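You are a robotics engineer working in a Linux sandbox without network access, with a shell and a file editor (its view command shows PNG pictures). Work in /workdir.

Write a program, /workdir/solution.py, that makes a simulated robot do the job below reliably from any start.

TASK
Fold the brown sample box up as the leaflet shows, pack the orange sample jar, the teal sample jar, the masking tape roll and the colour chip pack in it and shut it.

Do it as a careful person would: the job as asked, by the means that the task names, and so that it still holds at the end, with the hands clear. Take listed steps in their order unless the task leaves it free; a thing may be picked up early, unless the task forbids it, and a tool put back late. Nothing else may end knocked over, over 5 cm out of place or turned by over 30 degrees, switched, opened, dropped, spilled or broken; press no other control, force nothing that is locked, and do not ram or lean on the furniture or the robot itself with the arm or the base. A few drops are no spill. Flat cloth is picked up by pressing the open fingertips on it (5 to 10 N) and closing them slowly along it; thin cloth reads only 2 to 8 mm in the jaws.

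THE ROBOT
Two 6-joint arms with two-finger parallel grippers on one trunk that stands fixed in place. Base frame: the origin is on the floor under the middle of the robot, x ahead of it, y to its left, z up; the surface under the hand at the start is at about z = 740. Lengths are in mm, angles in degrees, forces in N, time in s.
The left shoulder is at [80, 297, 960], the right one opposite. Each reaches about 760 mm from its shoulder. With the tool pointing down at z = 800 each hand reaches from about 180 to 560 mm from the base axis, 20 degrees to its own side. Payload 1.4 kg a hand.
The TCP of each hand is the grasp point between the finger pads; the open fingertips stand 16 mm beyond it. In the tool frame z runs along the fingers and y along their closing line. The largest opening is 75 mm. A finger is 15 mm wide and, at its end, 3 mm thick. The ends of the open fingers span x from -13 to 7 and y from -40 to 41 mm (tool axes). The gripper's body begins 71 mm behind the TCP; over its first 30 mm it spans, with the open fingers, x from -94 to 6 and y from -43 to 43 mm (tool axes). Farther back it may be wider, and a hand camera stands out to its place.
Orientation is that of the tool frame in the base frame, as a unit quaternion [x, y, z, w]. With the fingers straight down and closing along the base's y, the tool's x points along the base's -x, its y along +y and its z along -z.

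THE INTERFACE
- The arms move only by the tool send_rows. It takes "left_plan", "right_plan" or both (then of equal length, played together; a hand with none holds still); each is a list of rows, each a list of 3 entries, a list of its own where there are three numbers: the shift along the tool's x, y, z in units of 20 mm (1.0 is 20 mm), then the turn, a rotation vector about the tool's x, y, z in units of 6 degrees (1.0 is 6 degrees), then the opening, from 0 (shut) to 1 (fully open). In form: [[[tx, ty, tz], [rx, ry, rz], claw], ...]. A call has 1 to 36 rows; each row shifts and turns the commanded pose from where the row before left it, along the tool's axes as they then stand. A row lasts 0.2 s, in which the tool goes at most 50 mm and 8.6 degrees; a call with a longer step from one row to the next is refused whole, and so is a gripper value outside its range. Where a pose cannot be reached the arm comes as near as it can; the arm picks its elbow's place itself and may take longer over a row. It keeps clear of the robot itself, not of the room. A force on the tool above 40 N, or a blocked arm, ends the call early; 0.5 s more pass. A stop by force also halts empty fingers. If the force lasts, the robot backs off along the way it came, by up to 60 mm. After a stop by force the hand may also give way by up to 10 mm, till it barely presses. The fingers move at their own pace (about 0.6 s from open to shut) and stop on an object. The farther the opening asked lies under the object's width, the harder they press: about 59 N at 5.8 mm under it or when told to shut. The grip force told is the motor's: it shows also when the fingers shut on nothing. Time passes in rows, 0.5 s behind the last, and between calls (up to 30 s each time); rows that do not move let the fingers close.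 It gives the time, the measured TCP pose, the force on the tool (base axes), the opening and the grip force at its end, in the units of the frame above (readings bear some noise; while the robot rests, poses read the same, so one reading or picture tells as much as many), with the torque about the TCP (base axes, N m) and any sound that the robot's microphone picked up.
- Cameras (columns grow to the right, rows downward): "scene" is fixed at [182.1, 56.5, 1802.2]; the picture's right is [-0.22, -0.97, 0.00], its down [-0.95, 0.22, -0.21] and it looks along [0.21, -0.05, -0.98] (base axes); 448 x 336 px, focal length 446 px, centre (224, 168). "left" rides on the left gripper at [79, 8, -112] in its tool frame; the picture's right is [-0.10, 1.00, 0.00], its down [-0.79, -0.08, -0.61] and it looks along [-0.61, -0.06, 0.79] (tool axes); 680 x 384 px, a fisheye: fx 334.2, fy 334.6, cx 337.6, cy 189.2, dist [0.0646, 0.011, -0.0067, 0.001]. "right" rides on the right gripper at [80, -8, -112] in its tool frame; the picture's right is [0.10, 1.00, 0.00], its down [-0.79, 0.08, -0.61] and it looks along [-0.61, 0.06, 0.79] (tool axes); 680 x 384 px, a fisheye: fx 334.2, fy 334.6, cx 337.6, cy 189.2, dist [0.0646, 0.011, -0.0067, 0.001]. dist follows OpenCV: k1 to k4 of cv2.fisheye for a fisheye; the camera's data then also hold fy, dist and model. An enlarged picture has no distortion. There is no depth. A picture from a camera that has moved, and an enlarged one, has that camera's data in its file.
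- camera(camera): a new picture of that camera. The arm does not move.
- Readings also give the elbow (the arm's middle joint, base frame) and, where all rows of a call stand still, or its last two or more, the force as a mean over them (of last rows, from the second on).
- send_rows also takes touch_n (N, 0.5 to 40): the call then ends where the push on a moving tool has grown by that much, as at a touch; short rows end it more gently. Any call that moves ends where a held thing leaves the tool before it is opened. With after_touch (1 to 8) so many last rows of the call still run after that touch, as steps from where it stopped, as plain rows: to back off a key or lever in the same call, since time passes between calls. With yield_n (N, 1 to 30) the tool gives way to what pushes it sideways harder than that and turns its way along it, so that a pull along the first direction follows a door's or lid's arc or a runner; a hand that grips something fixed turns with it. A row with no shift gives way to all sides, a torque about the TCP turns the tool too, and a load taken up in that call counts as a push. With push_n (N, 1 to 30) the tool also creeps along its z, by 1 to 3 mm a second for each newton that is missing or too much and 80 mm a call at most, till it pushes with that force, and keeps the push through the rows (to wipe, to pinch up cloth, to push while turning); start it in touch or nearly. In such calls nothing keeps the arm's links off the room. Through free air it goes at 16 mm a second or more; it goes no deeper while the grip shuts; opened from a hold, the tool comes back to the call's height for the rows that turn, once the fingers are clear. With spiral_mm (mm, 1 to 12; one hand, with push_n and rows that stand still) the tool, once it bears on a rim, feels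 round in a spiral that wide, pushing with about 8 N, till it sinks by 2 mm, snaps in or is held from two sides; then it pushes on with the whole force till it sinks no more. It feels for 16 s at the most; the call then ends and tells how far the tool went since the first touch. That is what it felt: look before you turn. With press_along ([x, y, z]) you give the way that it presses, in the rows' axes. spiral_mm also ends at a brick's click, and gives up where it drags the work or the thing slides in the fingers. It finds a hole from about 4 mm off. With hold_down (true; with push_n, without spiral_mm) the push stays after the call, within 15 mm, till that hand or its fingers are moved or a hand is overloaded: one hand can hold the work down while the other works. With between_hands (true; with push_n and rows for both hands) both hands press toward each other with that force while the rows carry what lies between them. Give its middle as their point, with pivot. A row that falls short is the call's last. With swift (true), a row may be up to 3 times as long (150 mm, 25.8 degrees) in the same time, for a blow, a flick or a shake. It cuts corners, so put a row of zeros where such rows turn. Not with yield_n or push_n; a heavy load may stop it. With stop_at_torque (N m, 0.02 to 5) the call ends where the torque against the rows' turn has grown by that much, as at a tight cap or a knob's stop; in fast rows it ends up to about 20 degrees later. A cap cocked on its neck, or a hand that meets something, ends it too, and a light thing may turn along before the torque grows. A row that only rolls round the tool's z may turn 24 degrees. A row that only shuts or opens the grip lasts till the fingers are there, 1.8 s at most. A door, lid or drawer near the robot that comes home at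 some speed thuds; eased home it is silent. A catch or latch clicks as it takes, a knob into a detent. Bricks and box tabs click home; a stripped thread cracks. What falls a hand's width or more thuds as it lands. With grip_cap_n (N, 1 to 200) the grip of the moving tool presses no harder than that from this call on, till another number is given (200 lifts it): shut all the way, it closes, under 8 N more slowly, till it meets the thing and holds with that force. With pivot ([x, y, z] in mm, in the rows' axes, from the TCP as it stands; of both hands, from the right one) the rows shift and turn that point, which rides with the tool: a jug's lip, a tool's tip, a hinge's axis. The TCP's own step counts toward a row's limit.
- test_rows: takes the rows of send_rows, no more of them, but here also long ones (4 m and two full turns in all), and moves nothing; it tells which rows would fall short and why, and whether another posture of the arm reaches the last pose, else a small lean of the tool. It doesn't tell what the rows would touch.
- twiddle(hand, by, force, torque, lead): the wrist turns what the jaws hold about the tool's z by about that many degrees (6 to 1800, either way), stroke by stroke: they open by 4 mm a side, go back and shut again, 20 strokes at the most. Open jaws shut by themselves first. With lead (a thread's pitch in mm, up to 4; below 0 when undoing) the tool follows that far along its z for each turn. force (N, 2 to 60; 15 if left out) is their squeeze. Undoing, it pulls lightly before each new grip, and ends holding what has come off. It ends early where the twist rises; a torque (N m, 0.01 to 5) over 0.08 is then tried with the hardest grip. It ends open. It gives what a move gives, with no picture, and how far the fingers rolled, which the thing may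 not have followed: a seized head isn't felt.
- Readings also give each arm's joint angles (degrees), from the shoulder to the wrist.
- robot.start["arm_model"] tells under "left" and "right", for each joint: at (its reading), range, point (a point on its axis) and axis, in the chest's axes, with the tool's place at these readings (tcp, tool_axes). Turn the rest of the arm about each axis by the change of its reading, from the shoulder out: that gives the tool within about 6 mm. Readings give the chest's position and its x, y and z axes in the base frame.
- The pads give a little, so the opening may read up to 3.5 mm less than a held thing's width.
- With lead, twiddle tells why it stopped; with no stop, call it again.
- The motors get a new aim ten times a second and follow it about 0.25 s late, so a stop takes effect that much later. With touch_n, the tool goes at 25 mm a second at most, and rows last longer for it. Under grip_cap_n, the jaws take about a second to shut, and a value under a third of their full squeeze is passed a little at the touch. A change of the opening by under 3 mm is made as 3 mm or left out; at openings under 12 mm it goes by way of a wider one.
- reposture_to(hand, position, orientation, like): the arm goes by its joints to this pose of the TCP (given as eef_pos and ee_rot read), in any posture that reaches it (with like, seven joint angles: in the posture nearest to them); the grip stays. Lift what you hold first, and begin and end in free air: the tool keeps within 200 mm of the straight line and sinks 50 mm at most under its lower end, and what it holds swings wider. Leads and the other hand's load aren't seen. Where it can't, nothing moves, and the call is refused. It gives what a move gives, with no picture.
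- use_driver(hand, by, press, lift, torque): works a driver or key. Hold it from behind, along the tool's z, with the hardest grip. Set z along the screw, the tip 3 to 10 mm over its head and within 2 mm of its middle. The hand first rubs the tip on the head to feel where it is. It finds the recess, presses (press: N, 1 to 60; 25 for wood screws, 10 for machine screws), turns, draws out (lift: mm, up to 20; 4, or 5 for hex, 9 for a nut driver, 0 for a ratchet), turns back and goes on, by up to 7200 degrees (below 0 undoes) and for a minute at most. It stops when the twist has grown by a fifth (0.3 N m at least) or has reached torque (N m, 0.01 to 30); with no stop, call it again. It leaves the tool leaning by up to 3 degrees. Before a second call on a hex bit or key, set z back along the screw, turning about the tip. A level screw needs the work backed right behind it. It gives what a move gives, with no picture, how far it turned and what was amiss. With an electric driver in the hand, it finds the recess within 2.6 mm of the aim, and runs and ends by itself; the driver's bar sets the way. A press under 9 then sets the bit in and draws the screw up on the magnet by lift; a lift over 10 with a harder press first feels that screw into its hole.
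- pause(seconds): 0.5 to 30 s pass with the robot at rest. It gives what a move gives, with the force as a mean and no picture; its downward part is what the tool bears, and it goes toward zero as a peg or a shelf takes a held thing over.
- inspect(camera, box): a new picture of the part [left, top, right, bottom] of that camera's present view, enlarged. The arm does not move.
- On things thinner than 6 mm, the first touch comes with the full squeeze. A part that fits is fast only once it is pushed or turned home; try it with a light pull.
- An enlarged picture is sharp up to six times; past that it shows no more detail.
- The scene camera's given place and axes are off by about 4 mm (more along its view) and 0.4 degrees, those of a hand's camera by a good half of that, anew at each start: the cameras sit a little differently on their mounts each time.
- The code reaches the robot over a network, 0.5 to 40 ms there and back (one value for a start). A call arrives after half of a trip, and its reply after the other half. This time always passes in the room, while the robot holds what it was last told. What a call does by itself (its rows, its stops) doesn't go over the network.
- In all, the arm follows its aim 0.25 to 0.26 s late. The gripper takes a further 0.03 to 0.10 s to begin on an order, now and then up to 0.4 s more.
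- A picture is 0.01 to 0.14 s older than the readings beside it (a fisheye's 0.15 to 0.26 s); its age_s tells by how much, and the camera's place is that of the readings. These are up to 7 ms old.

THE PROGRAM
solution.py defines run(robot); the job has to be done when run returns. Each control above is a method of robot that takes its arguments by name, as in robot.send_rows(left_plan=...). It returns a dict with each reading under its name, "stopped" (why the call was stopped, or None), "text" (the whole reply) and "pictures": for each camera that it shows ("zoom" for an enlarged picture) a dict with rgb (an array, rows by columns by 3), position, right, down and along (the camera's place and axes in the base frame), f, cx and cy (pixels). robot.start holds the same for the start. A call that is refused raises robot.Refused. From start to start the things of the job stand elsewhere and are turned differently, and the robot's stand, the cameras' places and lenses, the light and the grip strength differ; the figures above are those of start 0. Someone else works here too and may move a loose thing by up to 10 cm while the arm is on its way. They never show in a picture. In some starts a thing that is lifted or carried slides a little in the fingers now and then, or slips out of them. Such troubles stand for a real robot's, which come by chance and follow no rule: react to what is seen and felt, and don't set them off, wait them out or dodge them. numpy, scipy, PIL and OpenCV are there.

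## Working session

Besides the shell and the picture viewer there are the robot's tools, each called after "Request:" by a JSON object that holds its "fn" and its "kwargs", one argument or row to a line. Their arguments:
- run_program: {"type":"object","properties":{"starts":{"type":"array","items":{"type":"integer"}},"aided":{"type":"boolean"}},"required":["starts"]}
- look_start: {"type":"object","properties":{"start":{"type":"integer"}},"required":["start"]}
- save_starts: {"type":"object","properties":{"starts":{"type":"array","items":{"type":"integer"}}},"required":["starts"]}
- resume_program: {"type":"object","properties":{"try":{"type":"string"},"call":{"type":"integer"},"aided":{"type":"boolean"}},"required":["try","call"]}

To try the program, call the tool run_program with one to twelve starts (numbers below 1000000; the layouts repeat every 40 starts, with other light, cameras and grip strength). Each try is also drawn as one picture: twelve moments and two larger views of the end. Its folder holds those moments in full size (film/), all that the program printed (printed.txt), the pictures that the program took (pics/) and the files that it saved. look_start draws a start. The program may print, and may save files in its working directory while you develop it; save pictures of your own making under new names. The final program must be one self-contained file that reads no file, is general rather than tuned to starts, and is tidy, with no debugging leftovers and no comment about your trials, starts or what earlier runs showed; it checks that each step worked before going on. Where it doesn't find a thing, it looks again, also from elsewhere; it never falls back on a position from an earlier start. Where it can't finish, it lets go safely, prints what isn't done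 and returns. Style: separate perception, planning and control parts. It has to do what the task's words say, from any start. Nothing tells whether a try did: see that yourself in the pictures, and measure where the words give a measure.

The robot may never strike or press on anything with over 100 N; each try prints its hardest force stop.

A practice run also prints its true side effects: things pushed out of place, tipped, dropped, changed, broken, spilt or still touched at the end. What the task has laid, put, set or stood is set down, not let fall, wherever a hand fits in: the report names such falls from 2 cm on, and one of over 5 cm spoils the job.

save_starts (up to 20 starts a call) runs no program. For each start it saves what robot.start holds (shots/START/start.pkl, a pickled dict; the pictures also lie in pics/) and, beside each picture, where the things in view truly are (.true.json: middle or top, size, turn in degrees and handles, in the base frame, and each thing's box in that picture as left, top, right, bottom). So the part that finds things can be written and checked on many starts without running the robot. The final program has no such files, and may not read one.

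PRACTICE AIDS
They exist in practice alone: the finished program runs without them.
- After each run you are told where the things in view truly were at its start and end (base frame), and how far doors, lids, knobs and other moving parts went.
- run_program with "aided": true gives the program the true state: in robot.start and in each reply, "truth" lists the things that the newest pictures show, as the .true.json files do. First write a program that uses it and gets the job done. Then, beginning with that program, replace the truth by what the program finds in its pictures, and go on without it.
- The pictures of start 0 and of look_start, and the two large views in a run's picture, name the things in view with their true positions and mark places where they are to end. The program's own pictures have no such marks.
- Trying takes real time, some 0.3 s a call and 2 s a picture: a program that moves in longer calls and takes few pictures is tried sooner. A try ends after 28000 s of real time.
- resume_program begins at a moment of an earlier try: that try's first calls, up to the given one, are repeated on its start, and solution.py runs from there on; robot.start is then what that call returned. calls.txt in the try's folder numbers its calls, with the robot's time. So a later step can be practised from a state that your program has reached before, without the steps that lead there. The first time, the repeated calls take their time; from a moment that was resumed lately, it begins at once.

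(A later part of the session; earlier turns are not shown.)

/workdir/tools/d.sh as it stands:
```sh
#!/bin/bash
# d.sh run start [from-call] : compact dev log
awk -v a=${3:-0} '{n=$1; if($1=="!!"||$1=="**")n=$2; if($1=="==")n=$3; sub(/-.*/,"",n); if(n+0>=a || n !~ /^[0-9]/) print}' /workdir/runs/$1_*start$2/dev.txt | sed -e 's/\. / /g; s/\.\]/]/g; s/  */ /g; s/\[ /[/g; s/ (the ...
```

Request:
{"fn": "resume_program", "kwargs": {
  "try": "077_start2",
  "call": 453,
  "aided": true
}}

```text
start 2: the program ran to its end; ended at 2083 s after 599 calls; force stops 0; side effects: order tray was pushed out of place; picture: runs/079_start2/film.png
truly, at the start (base frame, mm): brown sample box middle [454.0, -108.0, 741.0], turned 174.0 degrees; orange sample jar middle [427.0, 251.0, 759.0], turned -94.0 degrees; brown sample box inside top [453.0, -110.0, 743.0], turned 174.0 degrees; teal sample jar middle [422.0, 175.0, 759.0], turned -94.0 degrees; masking tape roll middle [517.0, 242.0, 753.0], turned 176.0 degrees; colour chip pack middle [512.0, 167.0, 753.0], turned -94.0 degrees; brown sample box right side middle [336.0, -95.0, 741.0], turned to 0.0 degrees (shut 90.0, open 0.0); brown sample box right front ear middle [348.0, 16.0, 741.0], turned to -0.0 degrees (shut 90.0, open 0.0); brown sample box right back ear middle [324.0, -207.0, 741.0], turned to 0.0 degrees (shut 90.0, open 0.0); picking tray middle [473.0, 209.0, 747.0], turned -94.0 degrees; brown sample box front wall middle [466.0, 5.0, 741.0], turned to -0.0 degrees (shut 90.0, open 0.0); brown sample box wall top middle [469.0, 34.0, 741.0], turned to -0.0 degrees (shut 90.0, open 0.0); brown sample box inner wall middle [472.0, 64.0, 741.0], turned to -0.0 degrees (shut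 90.0, open 0.0); brown sample box back wall middle [442.0, -221.0, 741.0], turned to -0.0 degrees (shut 90.0, open 0.0); brown sample box right lid wing middle [323.0, -320.0, 741.0], turned to 0.0 degrees (shut 90.0, open 0.0); folded teal t-shirt middle [514.0, 478.0, 792.0], turned -90.0 degrees
truly, at the end (base frame, mm): brown sample box middle [712.0, 284.0, 741.0], turned 162.0 degrees; orange sample jar middle [709.0, 228.0, 758.0], turned -169.0 degrees; brown sample box inside top [711.0, 283.0, 743.0], turned 162.0 degrees; teal sample jar middle [644.0, 256.0, 758.0], turned -75.0 degrees; masking tape roll middle [756.0, 278.0, 752.0], turned -37.0 degrees; colour chip pack middle [673.0, 300.0, 752.0], turned -165.0 degrees; mini roller sleeve middle [367.0, -621.0, 770.0], turned 180.0 degrees; stencil brush middle [367.0, -679.0, 781.0], turned 180.0 degrees; folded teal t-shirt middle [509.0, 504.0, 792.0], turned -93.0 degrees; folded teal t-shirt middle [519.0, 499.0, 771.0], turned -92.0 degrees; sanding block middle [457.0, -575.0, 758.0], turned -90.0 degrees; picking tray middle [441.0, 291.0, 747.0], turned -49.0 degrees; folded teal t-shirt middle [513.0, 503.0, 750.0], turned -95.0 degrees; pink tape roll middle [367.0, -746.0, 749.0], turned 180.0 degrees; green tape roll middle [367.0, -829.0, 749.0], turned 180.0 degrees; brown sample box right side middle [625.0, 312.0, 768.0], turned to 90.4 degrees (shut 90.0, open 0.0)
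truly, parts that move: brown sample box right side turns from 90 (shut) to 0 (open) degrees: 0 at the start, 0 to 90.4 on the way, 90.4 at the end; brown sample box right front ear turns from 90 (shut) to 0 (open) degrees: -0 at the start, -0 to 90 on the way, 89.6 at the end; brown sample box right back ear turns from 90 (shut) to 0 (open) degrees: 0 at the start, 0 to 90 on the way, 86 at the end; brown sample box front wall turns from 90 (shut) to 0 (open) degrees: -0 at the start, -0 to 90.5 on the way, 89.5 at the end; brown sample box wall top turns from 90 (shut) to 0 (open) degrees: -0 at the start, -0 to 90.4 on the way, 88 at the end; brown sample box inner wall turns from 90 (shut) to 0 (open) degrees: -0 at the start, -0 to 91.2 on the way, 91.2 at the end; brown sample box back wall turns from 90 (shut) to 0 (open) degrees: -0 at the start, -0.1 to 90.5 on the way, 10.4 at the end; brown sample box right lid wing turns from 90 (shut) to 0 (open) degrees: 0 at the start, 0 to 151.4 on the way, 90.3 at the end
FAILED in shut the box could not be made out
```

```bash
cd /workdir; W=190 tools/d.sh 079 2 560
```

```text
562 see+ 0.98 [412 -175 5] err [-3 -6 -0] fw 4/4
562-576 crease far wing room 16 cost 0 al 0.97/89 [-1.9 0 -0.3 0.5] 
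579 see 0.94 [417 -173 4] err [-2 -2 -1] fw 22/22
579-597 stand far wing 149 room 16 cost 0 al 0.97/102 [-2.7 -4.2 -0.1 0.3] 
600 see 0.94 [423 -186 4] err [-2 -8 -0] fw 90/89
== CK 601 t 1166 next fold_wings real 284
601-612 carry [420 -140 0] room 16 cost 0 al 0.93/158 [-0 2.4 0 0.7] 
615 see 0.93 [420 -139 0] err [-1 -3 -1] near 90/90 far 90/89
615-629 crease near wing room 11 cost 0 al 0.96/99 [-3.9 -2.6 -2.9 0.3] 
632 see 0.97 [415 -140 0] err [-6 -4 0] nw 21/22
632-648 stand near wing 149 room 20 cost 7 al 0.98/82 [0.8 -3.6 -3 -0.3] 
651 see 0.96 [406 -137 0] err [-2 -3 0] nw 70/71
651-660 carry [410 -140 -5] room 38 cost 0 al 0.95/129 [-1.3 4.2 -0.6 -0.4] 
663 see 0.93 [409 -138 -5] err [-1 -3 -0] near 90/90 far 90/89
663-677 overfold near wing 149 room 13 cost 2 al 0.86/107 [-2.2 -4.8 -2 0.3] 
680 see 0.94 [406 -139 -5] err [-4 -4 0] nw 90/90
== CK 681 t 1326 next fold_wings real 456
== CK 682 t 1327 next fold_flap real 456
682-696 crease flap room 42 cost 0 al 0.97/167 [-1.8 -1.9 -3.9 -0.1] 
699 see 0.99 [406 -138 -5] err [-4 -9 0] flap 21/21
699-717 stand flap 100 room 35 cost 0 al 0.97/181 [-1.5 2.8 -4.7 0.2] 
720 see 0.97 [413 -140 -6] err [-6 -6 0] flap 60/60
== CK 721 t 1393 next fold_flap real 524
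== CK 722 t 1394 next raise_lid real 525
726 see 0.97 [414 -137 -5] err [-5 -3 1] 
726-736 hold room 45 cost 0 al 0.95/190 [0.5 1.7 -3.2 -0.3] 
739 see 0.96 [413 -139 -5] err [-6 -5 1] lid -1/0 flap 61/60 back 1/-0
739-753 lift_lid room 11 cost 5 al 0.97/192 [1.2 -3.4 -8.5 -0.4] 
756 see 0.86 [414 -146 -6] err [-4 -9 0] back 29/-0 lid -0/-0 flap 67/60
 !! 762 the left forearm leant on something, up to 9 N
 !! 763 the left forearm leant on something, up to 9 N
 !! 764 the left forearm leant on something, up to 7 N
756-764 push_lid room 23 cost 2 al 0.80/79 [-0.9 2.1 -0.2 -0.1] 
771 see 0.96 [426 -131 -4] err [-2 -3 -0] back 41/42 lid 7/6 flap 57/56
== CK 772 t 1509 next pack real 688
776 thing orange 0.97 [418 254] [-9.4 3 ] 0 uv [-38 384]
776 thing teal s 0.99 [413 179] [-8.9 4 ] 0 uv [-37 308]
776 thing maskin 0.57 [508 245] [-9.4 3 ] 0 uv [52 381]
776 thing colour 1.03 [502 173] [-10.4 6 ] 0 uv [52 309]
779 thing maskin 0.57 [508 245] [-9.4 3 ] 0 uv [52 381]
782 thing maskin 0.16 [363 -70] [-153.8 -312.2] 0 uv [-68 56]
785 thing maskin 1.00 [513 247] [-4.1 4.9] 0 uv [58 376]
788 thing maskin 0.99 [508 247] [-8.9 4.7] 0 uv [53 375]
789-802 carry [410 -60 -5] room 36 cost 0 al 0.94/127 [-0.4 -3.7 -0.8 -0.5] 
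805 see 0.94 [411 -71 -6] err [-2 -4 -0] near 89/90 far 91/89
809 thing orange 0.77 [416 254] [-10.7 3.2] 0 uv [-31 323]
816 did left rating 11 tilt 20 w 38.9
825 did left rating 11 tilt 20 w 50.7
816-825 place left 20 room 19 cost 1 al 0.84/159 [-3.6 0.2 -2.1 0.4] 
827 thing orange 0.98 [415 -120] [-5.3 -2.4] 0 uv [10 -49]
830 thing teal s 0.79 [412 178] [-10.2 2.7] 0 uv [-27 247]
837 did left rating 12 tilt 0 w 38.9
848 did left rating 4 tilt 0 w 50.7
837-848 place left 0 room 13 cost 8 al 0.94/170 [-4.2 1.7 -1.1 0.6] 
850 thing teal s 0.67 [353 -109] [-8.6 -3.3] 0 uv [-52 -45]
853 thing maskin 0.99 [505 245] [-11.6 3.4] 0 uv [59 325]
858 did left rating 11 tilt 10 w 52.4
868 did left rating 11 tilt 10 w 65.5
858-868 place left -10 room 13 cost 1 al 0.93/172 [-6 1.8 -0.3 0.2] 
870 thing maskin 0.98 [447 -48] [-6.7 -1.6] 0 uv [34 27]
873 thing colour 0.25 [430 152] [-15.2 -35.8] 0 uv [-6 224]
876 thing colour 1.06 [437 191] [-8.2 2.7] 0 uv [-3 263]
879 thing colour 0.91 [436 192] [-9.4 4.5] 0 uv [-5 264]
884 did left rating 12 tilt 0 w 35.3
894 did left rating 8 tilt 0 w 48.2
884-894 place left 0 room 15 cost 4 al 0.92/152 [-3.3 2.2 -1.9 0.4] 
896 thing colour 1.06 [372 -44] [-8.1 -1.6] 0 uv [-41 22]
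== CK 898 t 1745 next shut real 919
898-907 backstop room 50 cost 0 al 0.96/201 [-2.2 0.3 -6.4 0.3] 
907-916 lower_lid room 27 cost 0 al 0.87/99 [-4 -0.2 -3.9 0.7] 
921 see 0.73 [403 -65 -7] err [-12 1 -1] back 93/90 lid 70/73 flap 80/56?
 tip [93.3 60.5] true [105.8 69.5] L [2 119.8 57 ]
928 see 0.73 WEAK [404 -69 -6] err [-11 -4 -1] back 88/90? lid 72/71? flap 81/82
 tip [87.2 67.5] true [89 62.3] L [-3.5 91.3 53.1]
931 see 0.78 WEAK [404 -69 -6] err [-11 -4 -1] back 89/90 lid 72/71? flap 82/83
 tip [87 67.2] true [88.4 62.3] L [-3.3 90.5 52.9]
934 see 0.78 WEAK [404 -70 -6] err [-11 -4 -1] back 89/90? lid 72/71? flap 83/83
 tip [86.6 66.5] true [88.1 61.9] L [-3.3 90.4 52.2]
937 see 0.81 [409 -76 -5] err [-5 -5 -0] back 84/90 lid 79/73 flap 88/84?
 tip [79.2 56.1] true [87.8 56.2] L [-8.5 90.7 49.2]
940 see 0.81 [409 -77 -6] err [-5 -6 -1] back 83/90 lid 80/73 flap 89/84?
 tip [77.2 56 ] true [87.6 56.4] L [-9.1 90.5 49.3]
949 see 0.83 [408 -101 -2] err [-1 1 -0] back 83/74 lid 84/72 flap 96/60?
953 al 0.07/88 [0 0.1 -0.1 0.1]
956 see 0.61 [443 -225 -7] err [-3 -1 1] 
950-965 backstop room 61 cost 0 al 0.57/108 [-0.3 -2.3 -3.7 -1 ] 
968 al 0.53/123 [2.4 -6.8 -0.3 -0.7]
965-968 lower_lid room 21 cost 0 al 0.53/123 [2.4 -6.8 -0.3 -0.7] STOPPED
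976 see 0.47 WEAK [471 -169 -11] err [1 9 -0] back 59/75? lid 74/56? flap 87/60?
979 see 0.49 WEAK [463 -268 -13] err [-30 -124 -1] back 89/85? lid 92/59? flap 87/60?
985 see 0.92 [491 -143 -14] err [-1 -1 -1] back 89/90 lid 75/74 flap 85/60
988 see+ 0.94 [503 -137 -20] err [-1 -2 -0] back 90/90 lid 68/68 flap 70/60
991 al 0.00/94 [0 0 0 0]
994 see 0.52 WEAK [539 -133 -31] err [-1 -2 -2] 
997 see 0.65 [538 -137 -30] err [-2 -6 -1] 
1000 al 0.54/110 [-2.4 1.7 -1 0.9]
1003 see 0.43 WEAK [542 -131 -30] err [2 -0 -1] 
1006 see 0.40 WEAK [530 -156 -29] err [-11 -24 -1] 
1012 see 0.63 [593 -73 -15] err [-30 -111 0] 
1015 al 0.02/116 [-0.7 0.3 -0.3 0 ]
1018 see 0.08 WEAK [685 9 -55] err [32 -176 -33] 
1021 see 0.12 WEAK [668 -112 -52] err [15 -297 -30] 
1027 see 0.55 [622 91 -20] err [-32 -90 -0] 
988-1027 carry [490 -140 -20] room 29 cost 12 al 0.02/116 [-0.7 0.3 -0.3 0 ] STOPPED
1030 see 0.58 [645 195 -23] err [-22 -46 -0] near 90/90? far 74/90
1030 RAISED the right arm cannot reach the box where it lies
1034 see 0.53 WEAK [684 272 -42] err [-21 -31 -0] front 90/90? inner 180/179? back 75/1? lid 83/42? flap 70/60? far 71/90? fw 90/89? ffe 90/90? fbe 87/86? near 90/90? nw 85/90? nfe 90/90? nb
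1037 see 0.51 WEAK [715 308 -43] err [10 5 -1] front 76/90? inner 180/179? back 105/10? lid 63/37? flap 70/60? far 85/90 fw 90/89? ffe 90/90? fbe 81/86 near 77/90 nw 101/90 nfe 90/90? nbe 87
1044 see 0.47 WEAK [713 309 -42] err [8 6 0] front 83/90? inner 180/179? back 90/10? lid 73/37? flap 70/60? far 78/90 fw 87/89 ffe 88/90? fbe 70/86 near 87/90 nw 90/90? nfe 90/90? nbe 87/86?
1047 see 0.54 WEAK [701 299 -43] err [-4 -4 -1] front 91/90? inner 180/179? back 92/10? lid 77/37? flap 70/60? far 81/90 fw 88/89? ffe 90/90? fbe 85/86? near 90/90? nw 89/90? nfe 90/90? nbe 
1050 see 0.31 WEAK [714 285 -40] err [9 -19 2] front 90/90? inner 180/179? back 88/10? lid 71/38? flap 70/60? far 72/90? fw 90/89? ffe 90/90? fbe 87/86? near 93/90? nw 92/90? nfe 90/90? nbe 
1050 RAISED the box could not be made out
FAILED in shut the box could not be made out
```

```bash
cd /workdir && ls runs/079_start2/pics | tail -45 | tr '\n' ' '; cat tools/cat.py; sed -n 940,990p runs/079_start2/calls.txt | tr '\n' ';' | cut -c1-1500
```

```text
848_scene.png 851_left.json 851_left.png 855_right.json 855_right.png 868_right.json 868_right.png 872_left.json 872_left.png 882_left.json 882_left.png 891_left.json 891_left.png 894_left.json 894_left.png 904_left.json 904_left.png 914_left.json 914_left.png 917_left.json 917_left.png 926_left.json 926_left.png 934_left.json 934_left.png 938_left.json 938_left.png 941_left.json 941_left.png 944_left.json 944_left.png 952_left.json 952_left.png 961_left.json 961_left.png 966_left.json 966_left.png 975_right.json 975_right.png 986_left.json 986_left.png 993_left.json 993_left.png 997_left.json 997_left.png import sys,cv2,numpy as np
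# usage: cat.py out cols scale files...
out=sys.argv[1]; cols=int(sys.argv[2]); sc=float(sys.argv[3]); ims=[cv2.imread(f) for f in sys.argv[4:]]
ims=[cv2.resize(i,None,fx=sc,fy=sc,interpolation=cv2.INTER_CUBIC if sc>1 else cv2.INTER_AREA) for i in ims]
H=max(i.shape[0] for i in ims);W=max(i.shape[1] for i in ims)
o=[]
for i,f in zip(ims,sys.argv[4:]):
    c=np.zeros((H,W,3),np.uint8); c[:i.shape[0],:i.shape[1]]=i; cv2.putText(c,f.split('/')[-1][:-4],(4,14),0,0.5,(0,255,255),1); o.append(c)
while len(o)%cols: o.append(o[0]*0)
cv2.imwrite(out,np.vstack([np.hstack(o[i:i+cols]) for i in range(0,len(o),cols)]))
940 1804.0 s camera;941 1809.9 s send_rows;942 1810.6 s send_rows;943 1811.5 s send_rows;944 1813.1 s send_rows;945 1818.4 s send_rows;946 1823.8 s send_rows;947 1830.6 s send_rows;948 1832.0 s pause;949 1832.0 s camera;950 1840.6 s send_rows;951 1846.3 s send_rows;952 1847.7 s pause;953 1847.7 s camera;954 1852.1 s send_rows;955 1853.5 s pause;956 1853.5 s camera;957 1857.1 s send_rows;958 1858.5 s pause;959 1858.5 s camera;960 1859.3 s send_rows;961 1861.2 s send_rows;962 1862.1 s send_rows;963 1863.0 s send_rows;964 1863.9 s send_rows;965 1865.0 s send_rows;966 1869.2 s send_rows;967 1870.6 s pause;968 1870.6 s camera;969 1871.8 s send_rows;970 1872.7 s send_rows;971 1874.2 s send_rows;972 1880.2 s send_rows;973 1884.3 s send_rows;974 1888.7 s send_rows;975 1890.1 s pause;976 1890.1 s camera;977 1898.5 s send_rows;978 1899.9 s pause;979 1899.9 s camera;980 1910.7 s send_rows;981 1912.0 s pause;982 1912.0 s camera;983 1919.1 s send_rows;984 1920.5 s pause;985 1920.5 s camera;986 1925.3 s send_rows;987 1926.7 s pause;988 1926.7 s camera;989 1936.4 s send_rows;990 1937.8 s pause;
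```

```bash
cd /workdir/runs/079_start2/pics && python3 /workdir/tools/cat.py /workdir/tmp/a.png 3 0.62 914_left.png 926_left.png 934_left.png 944_left.png 952_left.png 961_left.png 966_left.png 975_right.png 986_left.png 993_left.png 997_left.png 1000_left.png 2>&1 | tail -1; ls | grep png | sort -n | tail -42 | tr '\n' ' '
```

```text
941_left.png 944_left.png 952_left.png 961_left.png 966_left.png 975_right.png 986_left.png 993_left.png 997_left.png 1000_left.png 1003_left.png 1006_left.png 1015_right.png 1019_left.png 1022_left.png 1025_left.png 1034_right.png 1043_right.png 1046_right.png 1049_scene.png 1052_right.png 1055_right.png 1058_right.png 1061_right.png 1064_right.png 1067_right.png 1070_right.png 1073_right.png 1076_scene.png 1079_right.png 1082_right.png 1085_right.png 1088_right.png 1091_scene.png 1094_right.png 1097_right.png 1101_right.png 1104_right.png 1108_scene.png 1111_right.png 1114_right.png 1117_right.png 
```

View /workdir/tmp/a.png

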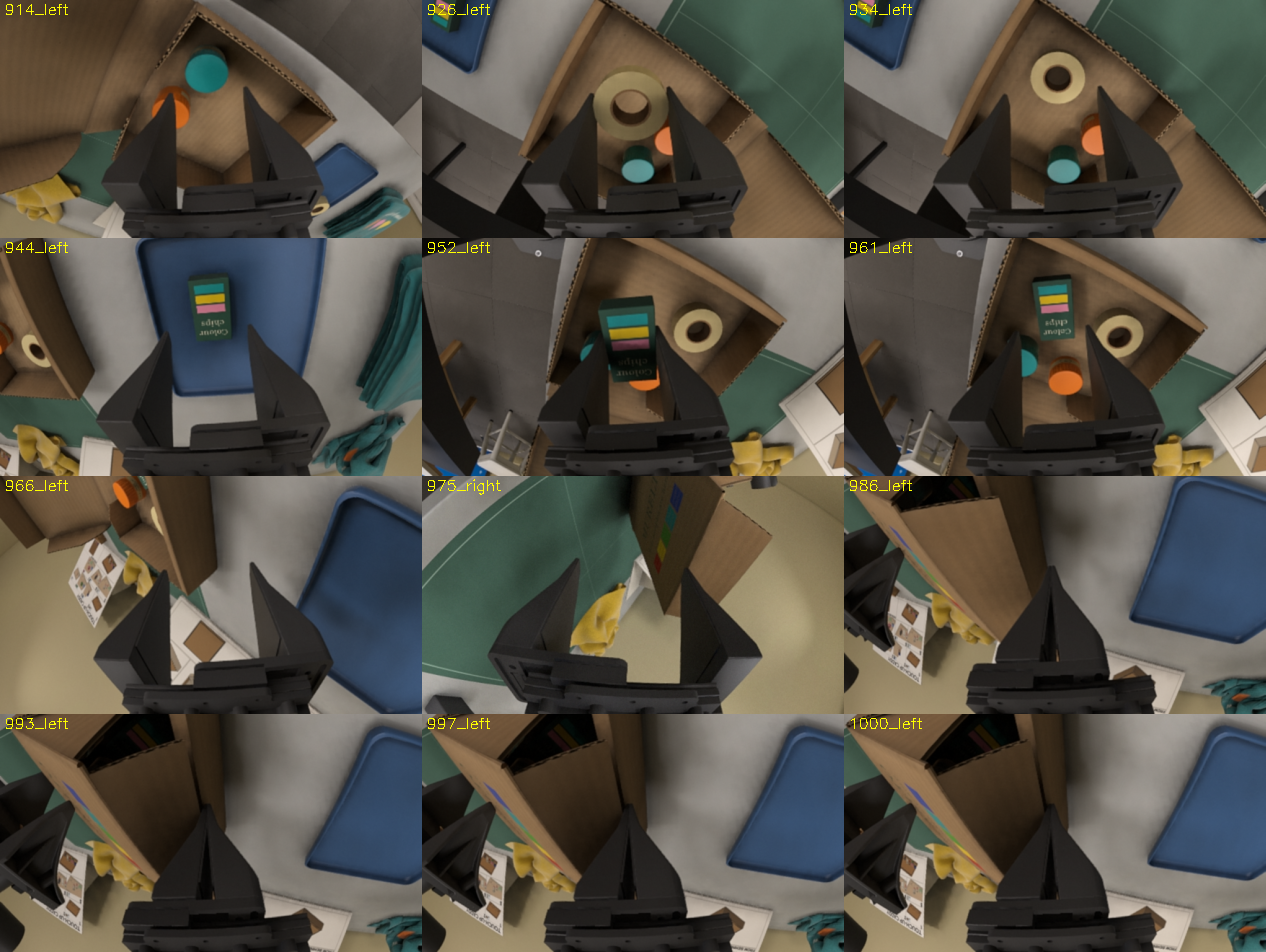

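```bash
cd /workdir/runs/079_start2/pics && python3 /workdir/tools/cat.py /workdir/tmp/a.png 4 0.47 1015_right.png 1019_left.png 1022_left.png 1034_right.png 1043_right.png 1046_right.png 1049_scene.png 1052_right.png 1055_right.png 1058_right.png 1061_right.png 1064_right.png 1070_right.png 1076_scene.png 1082_right.png 1091_scene.png
```

```text
(no output)
```

View /workdir/tmp/a.png

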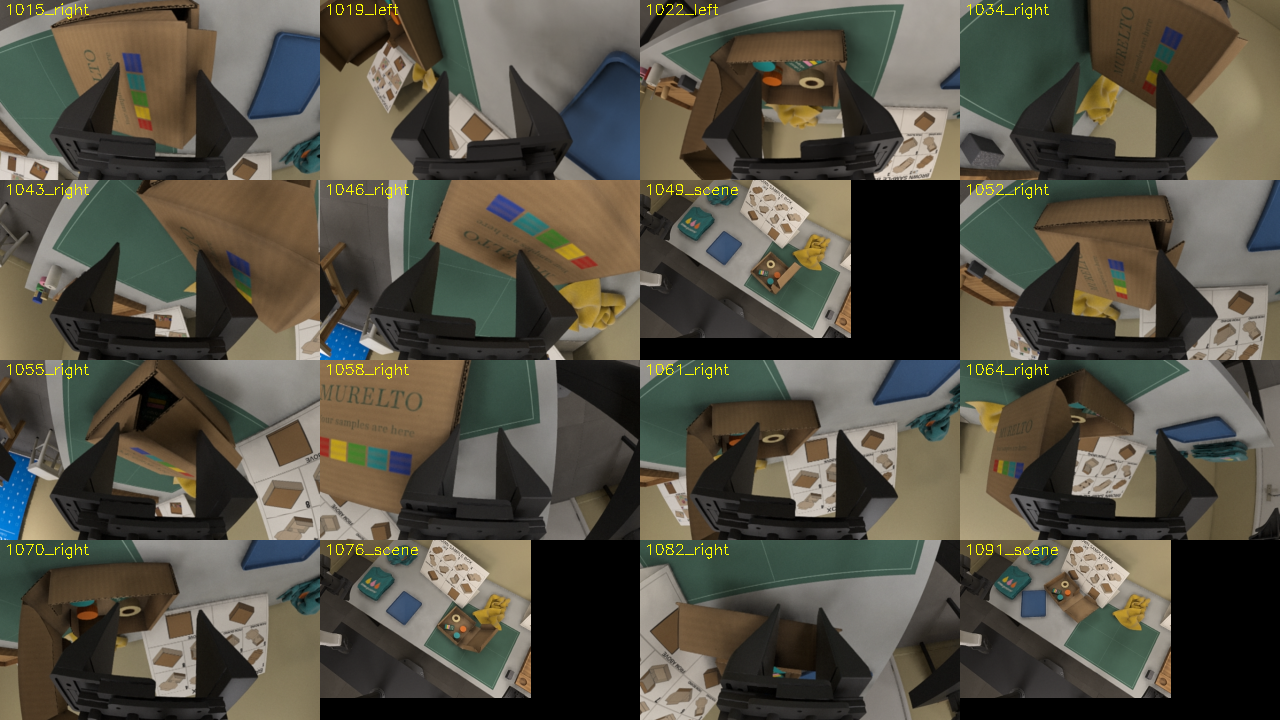

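```bash
cd /workdir && sed -n '/^class Sight/,/^class Calibration/p' fin/c_vision.py | head -150; sed -n '/^class Fit/,/^class Sight/p' fin/c_vision.py | head -50
```

```text
class Sight:
    """Fits the model of the box to one picture."""

    def __init__(self, view):
        self.view = view
        red, yellow, light = view.chroma()
        usual = view.brown or view.card_colour()
        red, yellow = red - usual[0], yellow - usual[1]
        self.card = (ramp(red, -0.2, -0.04) * ramp(yellow - 1.5 * np.maximum(red, 0), 0.55, 0.3)).astype(np.float32)
        filled = cv2.morphologyEx(light, cv2.MORPH_CLOSE, np.ones((7, 7)))
        self.holes = ramp(filled - light, 0.12, 0.6) * ramp(blur(self.card, 0.8), 0.3, 0.6)
        self.light, self.blurred = light, {}

    def response(self, marks, pixels, scale):
        """How well pixels (marks by alternatives) show their marks, from 0 to 1."""
        if scale not in self.blurred:
            sigma = max(scale, 1.2)
            self.blurred[scale] = (blur(self.card, 0.6 * scale), blur(self.light, 0.6 * scale),
                                   blur(self.holes, sigma) * (1.5 + 1.2 * sigma))
        card, light, holes = self.blurred[scale]
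        step = 1.3 * scale * marks.normal[:, None]
        inner, outer, response = pixels - step, pixels + step, np.zeros(pixels.shape[:2])
        outline, shade, flutes = (marks.kind == kind for kind in (OUTLINE, SHADE, FLUTES))
        inside, outside = sample(card, inner), sample(card, outer)
        contrast = abs(sample(light, inner) - sample(light, outer))
        response[outline] = (inside - outside + 0.7 * inside * ramp(outside, 0.3, 0.6) * contrast / (contrast + 0.25))[outline]
        response[shade] = (contrast / (contrast + 0.12) * ramp((inside + outside) / 2, 0.5, 0.8))[shade]
        response[flutes] = np.tanh(sample(holes, pixels[flutes]))
        return response

    def merit(self, marks, pixels, scale):
        shown = sample(self.view.free, pixels) > 0.9
        return ((self.response(marks, pixels, scale) - 0.3) * shown).sum(0)

    def seek_place(self, box, reach, turn, scale):
        """The best place on the table within a reach and a turn of the present one."""
        marks = Marks(self.view, box, every=2)
        spacing = scale * np.linalg.norm(self.view.eye - box.at(0, 0)) / self.view.f[0]
        steps = lambda limit, step: np.linspace(-limit, limit, 2 * int(limit / step + 1) + 1)
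        shifts = np.array(list(itertools.product(steps(reach, spacing), steps(reach, spacing), [0])))
        middle, found = marks.point.mean(0) if len(marks.point) else box.at(0, 0), []
        for angle in steps(turn, 0.35 * spacing):
            D = about(middle, Z, angle)
            merit = self.merit(marks, self.view.project(apply(D, marks.point)[:, None] + shifts), scale)
            merit -= 0.5 * (np.linalg.norm(shifts, axis=1) / reach + abs(angle) / turn)
            found.append((merit.max(), angle, pose(shifts[merit.argmax()]) @ D))
        return box.changed(max(found, key=lambda entry: entry[:2])[2] @ box.B)

    def seek_angles(self, box, ranges, earlier):
        """The best angles of some creases by this picture and earlier ones, each with the pose that it gave the box."""
        def merit(angles):
            marks = [(sight, Marks(sight.view, box.changed(B, **angles), every=2)) for sight, B in [(self, box.B), *earlier]]
            return (sum(sight.merit(each, each.pixel[:, None], 3)[0] for sight, each in marks)
                    - 0.01 * sum(abs(angle - box.angles[name]) for name, angle in angles.items()))

        angles = {name: box.angles[name] for name in ranges}
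        for name, (low, high) in list(ranges.items()) * min(len(ranges), 2):
            step = 2 if name in ('back', 'lid') else 4
            angles = max(({**angles, name: angle} for angle in np.arange(low, high + step, step)), key=merit)
        return box.changed(**angles)

    def locate(self, box, loose, ranges, earlier=()):
        """Finds the box, first near where it is expected; `ranges` gives creases that may be anywhere between two angles."""
        fits, guesses = [], [box]
        if len(ranges) > 1:
            guesses += [box.changed(**dict(zip(ranges, angles)))
                        for angles in itertools.product(*(np.linspace(*span, 4)[1:3] for span in ranges.values()))]
        for wide in (False, True):
            if not any(fit.share() > 0.72 for fit in fits):
                places = [self.seek_place(self.seek_place(guess, 120, 30, 12) if wide else guess, 18, 6, 5) for guess in guesses]
                states = places[:1] + [self.seek_angles(placed, ranges, earlier) for placed in places if ranges]
                fits += [self.refine(state, loose) for state in states]
        return max(fits, key=lambda fit: fit.found.sum() - 0.7 * len(fit.found))

    def locate_flat(self, box, wide):
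        """Finds the flat blank when the camera's height and tilt are in doubt too."""
        if wide:
            box = self.seek_place(box, 120, 20, 14)
        return self.refine(self.seek_place(box, 25, 6, 7), spread=ADRIFT, radii=(24, 16, 10, 6, 4, 3, 2))

    def refine(self, box, loose=(), spread=LEVEL, radii=(8, 5, 3, 2)):
        """Least squares on the marks."""
        prior = foreknowledge(loose, spread)
        total = np.zeros(len(prior))
        for radius in radii:
            marks = Marks(self.view, box)
            offsets = np.arange(-radius, radius + 0.1, 0.25)
            pixels = marks.pixel[:, None] + offsets[:, None] * marks.normal[:, None]
            response = self.response(marks, pixels, 1) * (sample(self.view.free, pixels) > 0.9)
            best = (response * (1 - 0.3 * (offsets / radius) ** 2)).argmax(1)
            near = np.maximum(response - 0.7 * response[np.arange(len(best)), best, None], 0)
            near *= abs(offsets - offsets[best, None]) < 2.1
            miss = (near * offsets).sum(1) / np.maximum(near.sum(1), 1e-9)
            trust = ramp(response.max(1), 0.25, 0.6) * np.where(marks.kind == OUTLINE, 1, 0.6)
            J, change = marks.jacobian(), np.zeros(len(prior))
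            for _ in range(6):
                weight = trust / (1 + ((miss - J @ change) / (0.3 + 0.2 * radius)) ** 2)
                information = J.T @ (J * weight[:, None]) + prior
                change = np.linalg.solve(information, J.T @ (weight * miss) - prior @ total)
            total += change
            box = Box(box.B @ nudge(change), {name: box.angles[name] + turn for name, turn in zip(HINGES, change[6:])})
        found = (trust > 0.2) & (abs(miss - J @ change) < 1.3)
        return Fit(box, np.linalg.inv(information), marks.panel, found)


class Fit:
    """A box as fitted to a picture."""

    def __init__(self, box, covariance, panels, found):
        self.box, self.covariance, self.panels, self.found = box, covariance, panels, found

    def share(self, name=None):
        """Share of the marks that were found: of all, or of those that a crease carries."""
        chosen = CARRIES[self.panels, HINGES.index(name)] if name else np.ones(len(self.found), bool)
        return self.found[chosen].sum() / (chosen.sum() + 2)

    def spread(self, name):
        index = 6 + HINGES.index(name)
        return np.sqrt(self.covariance[index, index])

    @property
    def firm(self):
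        deviation = np.sqrt(np.diag(self.covariance))
        return self.share() > 0.55 and deviation[:2].max() < 1.5 and deviation[5] < 0.7


GRID = 5.0
MAP_X, MAP_Y = np.arange(50, 900, GRID), np.arange(-800, 600, GRID)


def top_map(view, image, z=TABLE):
    """An image of a view laid out on a level plane, rows along x and columns along y."""
    points = np.stack(np.broadcast_arrays(MAP_X[:, None], MAP_Y, z), -1)
    return sample(image * view.free, view.project(points))


def find_blank(view):
    """The flat blank's likeliest places in a picture of the whole table, best first."""
    card = 2 * top_map(view, Sight(view).card).astype(np.float32) - 0.7
    found = []
    for turn in range(-70, 71, 2):
        shape = np.zeros((161, 161), np.uint8)
        for panel in PANELS.values():
            corners = np.array(panel[3]) @ rot(Z, turn)[:2, :2].T / GRID + 80
            cv2.fillConvexPoly(shape, np.round(corners[:, ::-1] * 16).astype(np.int32), 1, shift=4)
        template = 3.0 * shape - 2.0 * cv2.dilate(shape, np.ones((9, 9)))
        merit = cv2.filter2D(card, -1, template, borderType=cv2.BORDER_CONSTANT)
        i, j = np.unravel_index(merit.argmax(), merit.shape)
        found.append((merit[i, j] / shape.sum(), MAP_X[i], MAP_Y[j], turn))
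    return [Box(box_pose(*entry[1:])) for entry in sorted(found, reverse=True)]
class Fit:
    """A box as fitted to a picture."""

    def __init__(self, box, covariance, panels, found):
        self.box, self.covariance, self.panels, self.found = box, covariance, panels, found

    def share(self, name=None):
        """Share of the marks that were found: of all, or of those that a crease carries."""
        chosen = CARRIES[self.panels, HINGES.index(name)] if name else np.ones(len(self.found), bool)
        return self.found[chosen].sum() / (chosen.sum() + 2)

    def spread(self, name):
        index = 6 + HINGES.index(name)
        return np.sqrt(self.covariance[index, index])

    @property
    def firm(self):
        deviation = np.sqrt(np.diag(self.covariance))
        return self.share() > 0.55 and deviation[:2].max() < 1.5 and deviation[5] < 0.7


GRID = 5.0
MAP_X, MAP_Y = np.arange(50, 900, GRID), np.arange(-800, 600, GRID)


def top_map(view, image, z=TABLE):
    """An image of a view laid out on a level plane, rows along x and columns along y."""
    points = np.stack(np.broadcast_arrays(MAP_X[:, None], MAP_Y, z), -1)
    return sample(image * view.free, view.project(points))


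def find_blank(view):
    """The flat blank's likeliest places in a picture of the whole table, best first."""
    card = 2 * top_map(view, Sight(view).card).astype(np.float32) - 0.7
    found = []
    for turn in range(-70, 71, 2):
        shape = np.zeros((161, 161), np.uint8)
        for panel in PANELS.values():
            corners = np.array(panel[3]) @ rot(Z, turn)[:2, :2].T / GRID + 80
            cv2.fillConvexPoly(shape, np.round(corners[:, ::-1] * 16).astype(np.int32), 1, shift=4)
        template = 3.0 * shape - 2.0 * cv2.dilate(shape, np.ones((9, 9)))
        merit = cv2.filter2D(card, -1, template, borderType=cv2.BORDER_CONSTANT)
        i, j = np.unravel_index(merit.argmax(), merit.shape)
        found.append((merit[i, j] / shape.sum(), MAP_X[i], MAP_Y[j], turn))
    return [Box(box_pose(*entry[1:])) for entry in sorted(found, reverse=True)]


def largest_patch(mask):
    labels, count = ndimage.label(mask)
    return labels == 1 + np.argmax(np.bincount(labels.ravel(), minlength=2)[1:]) if count else mask
```

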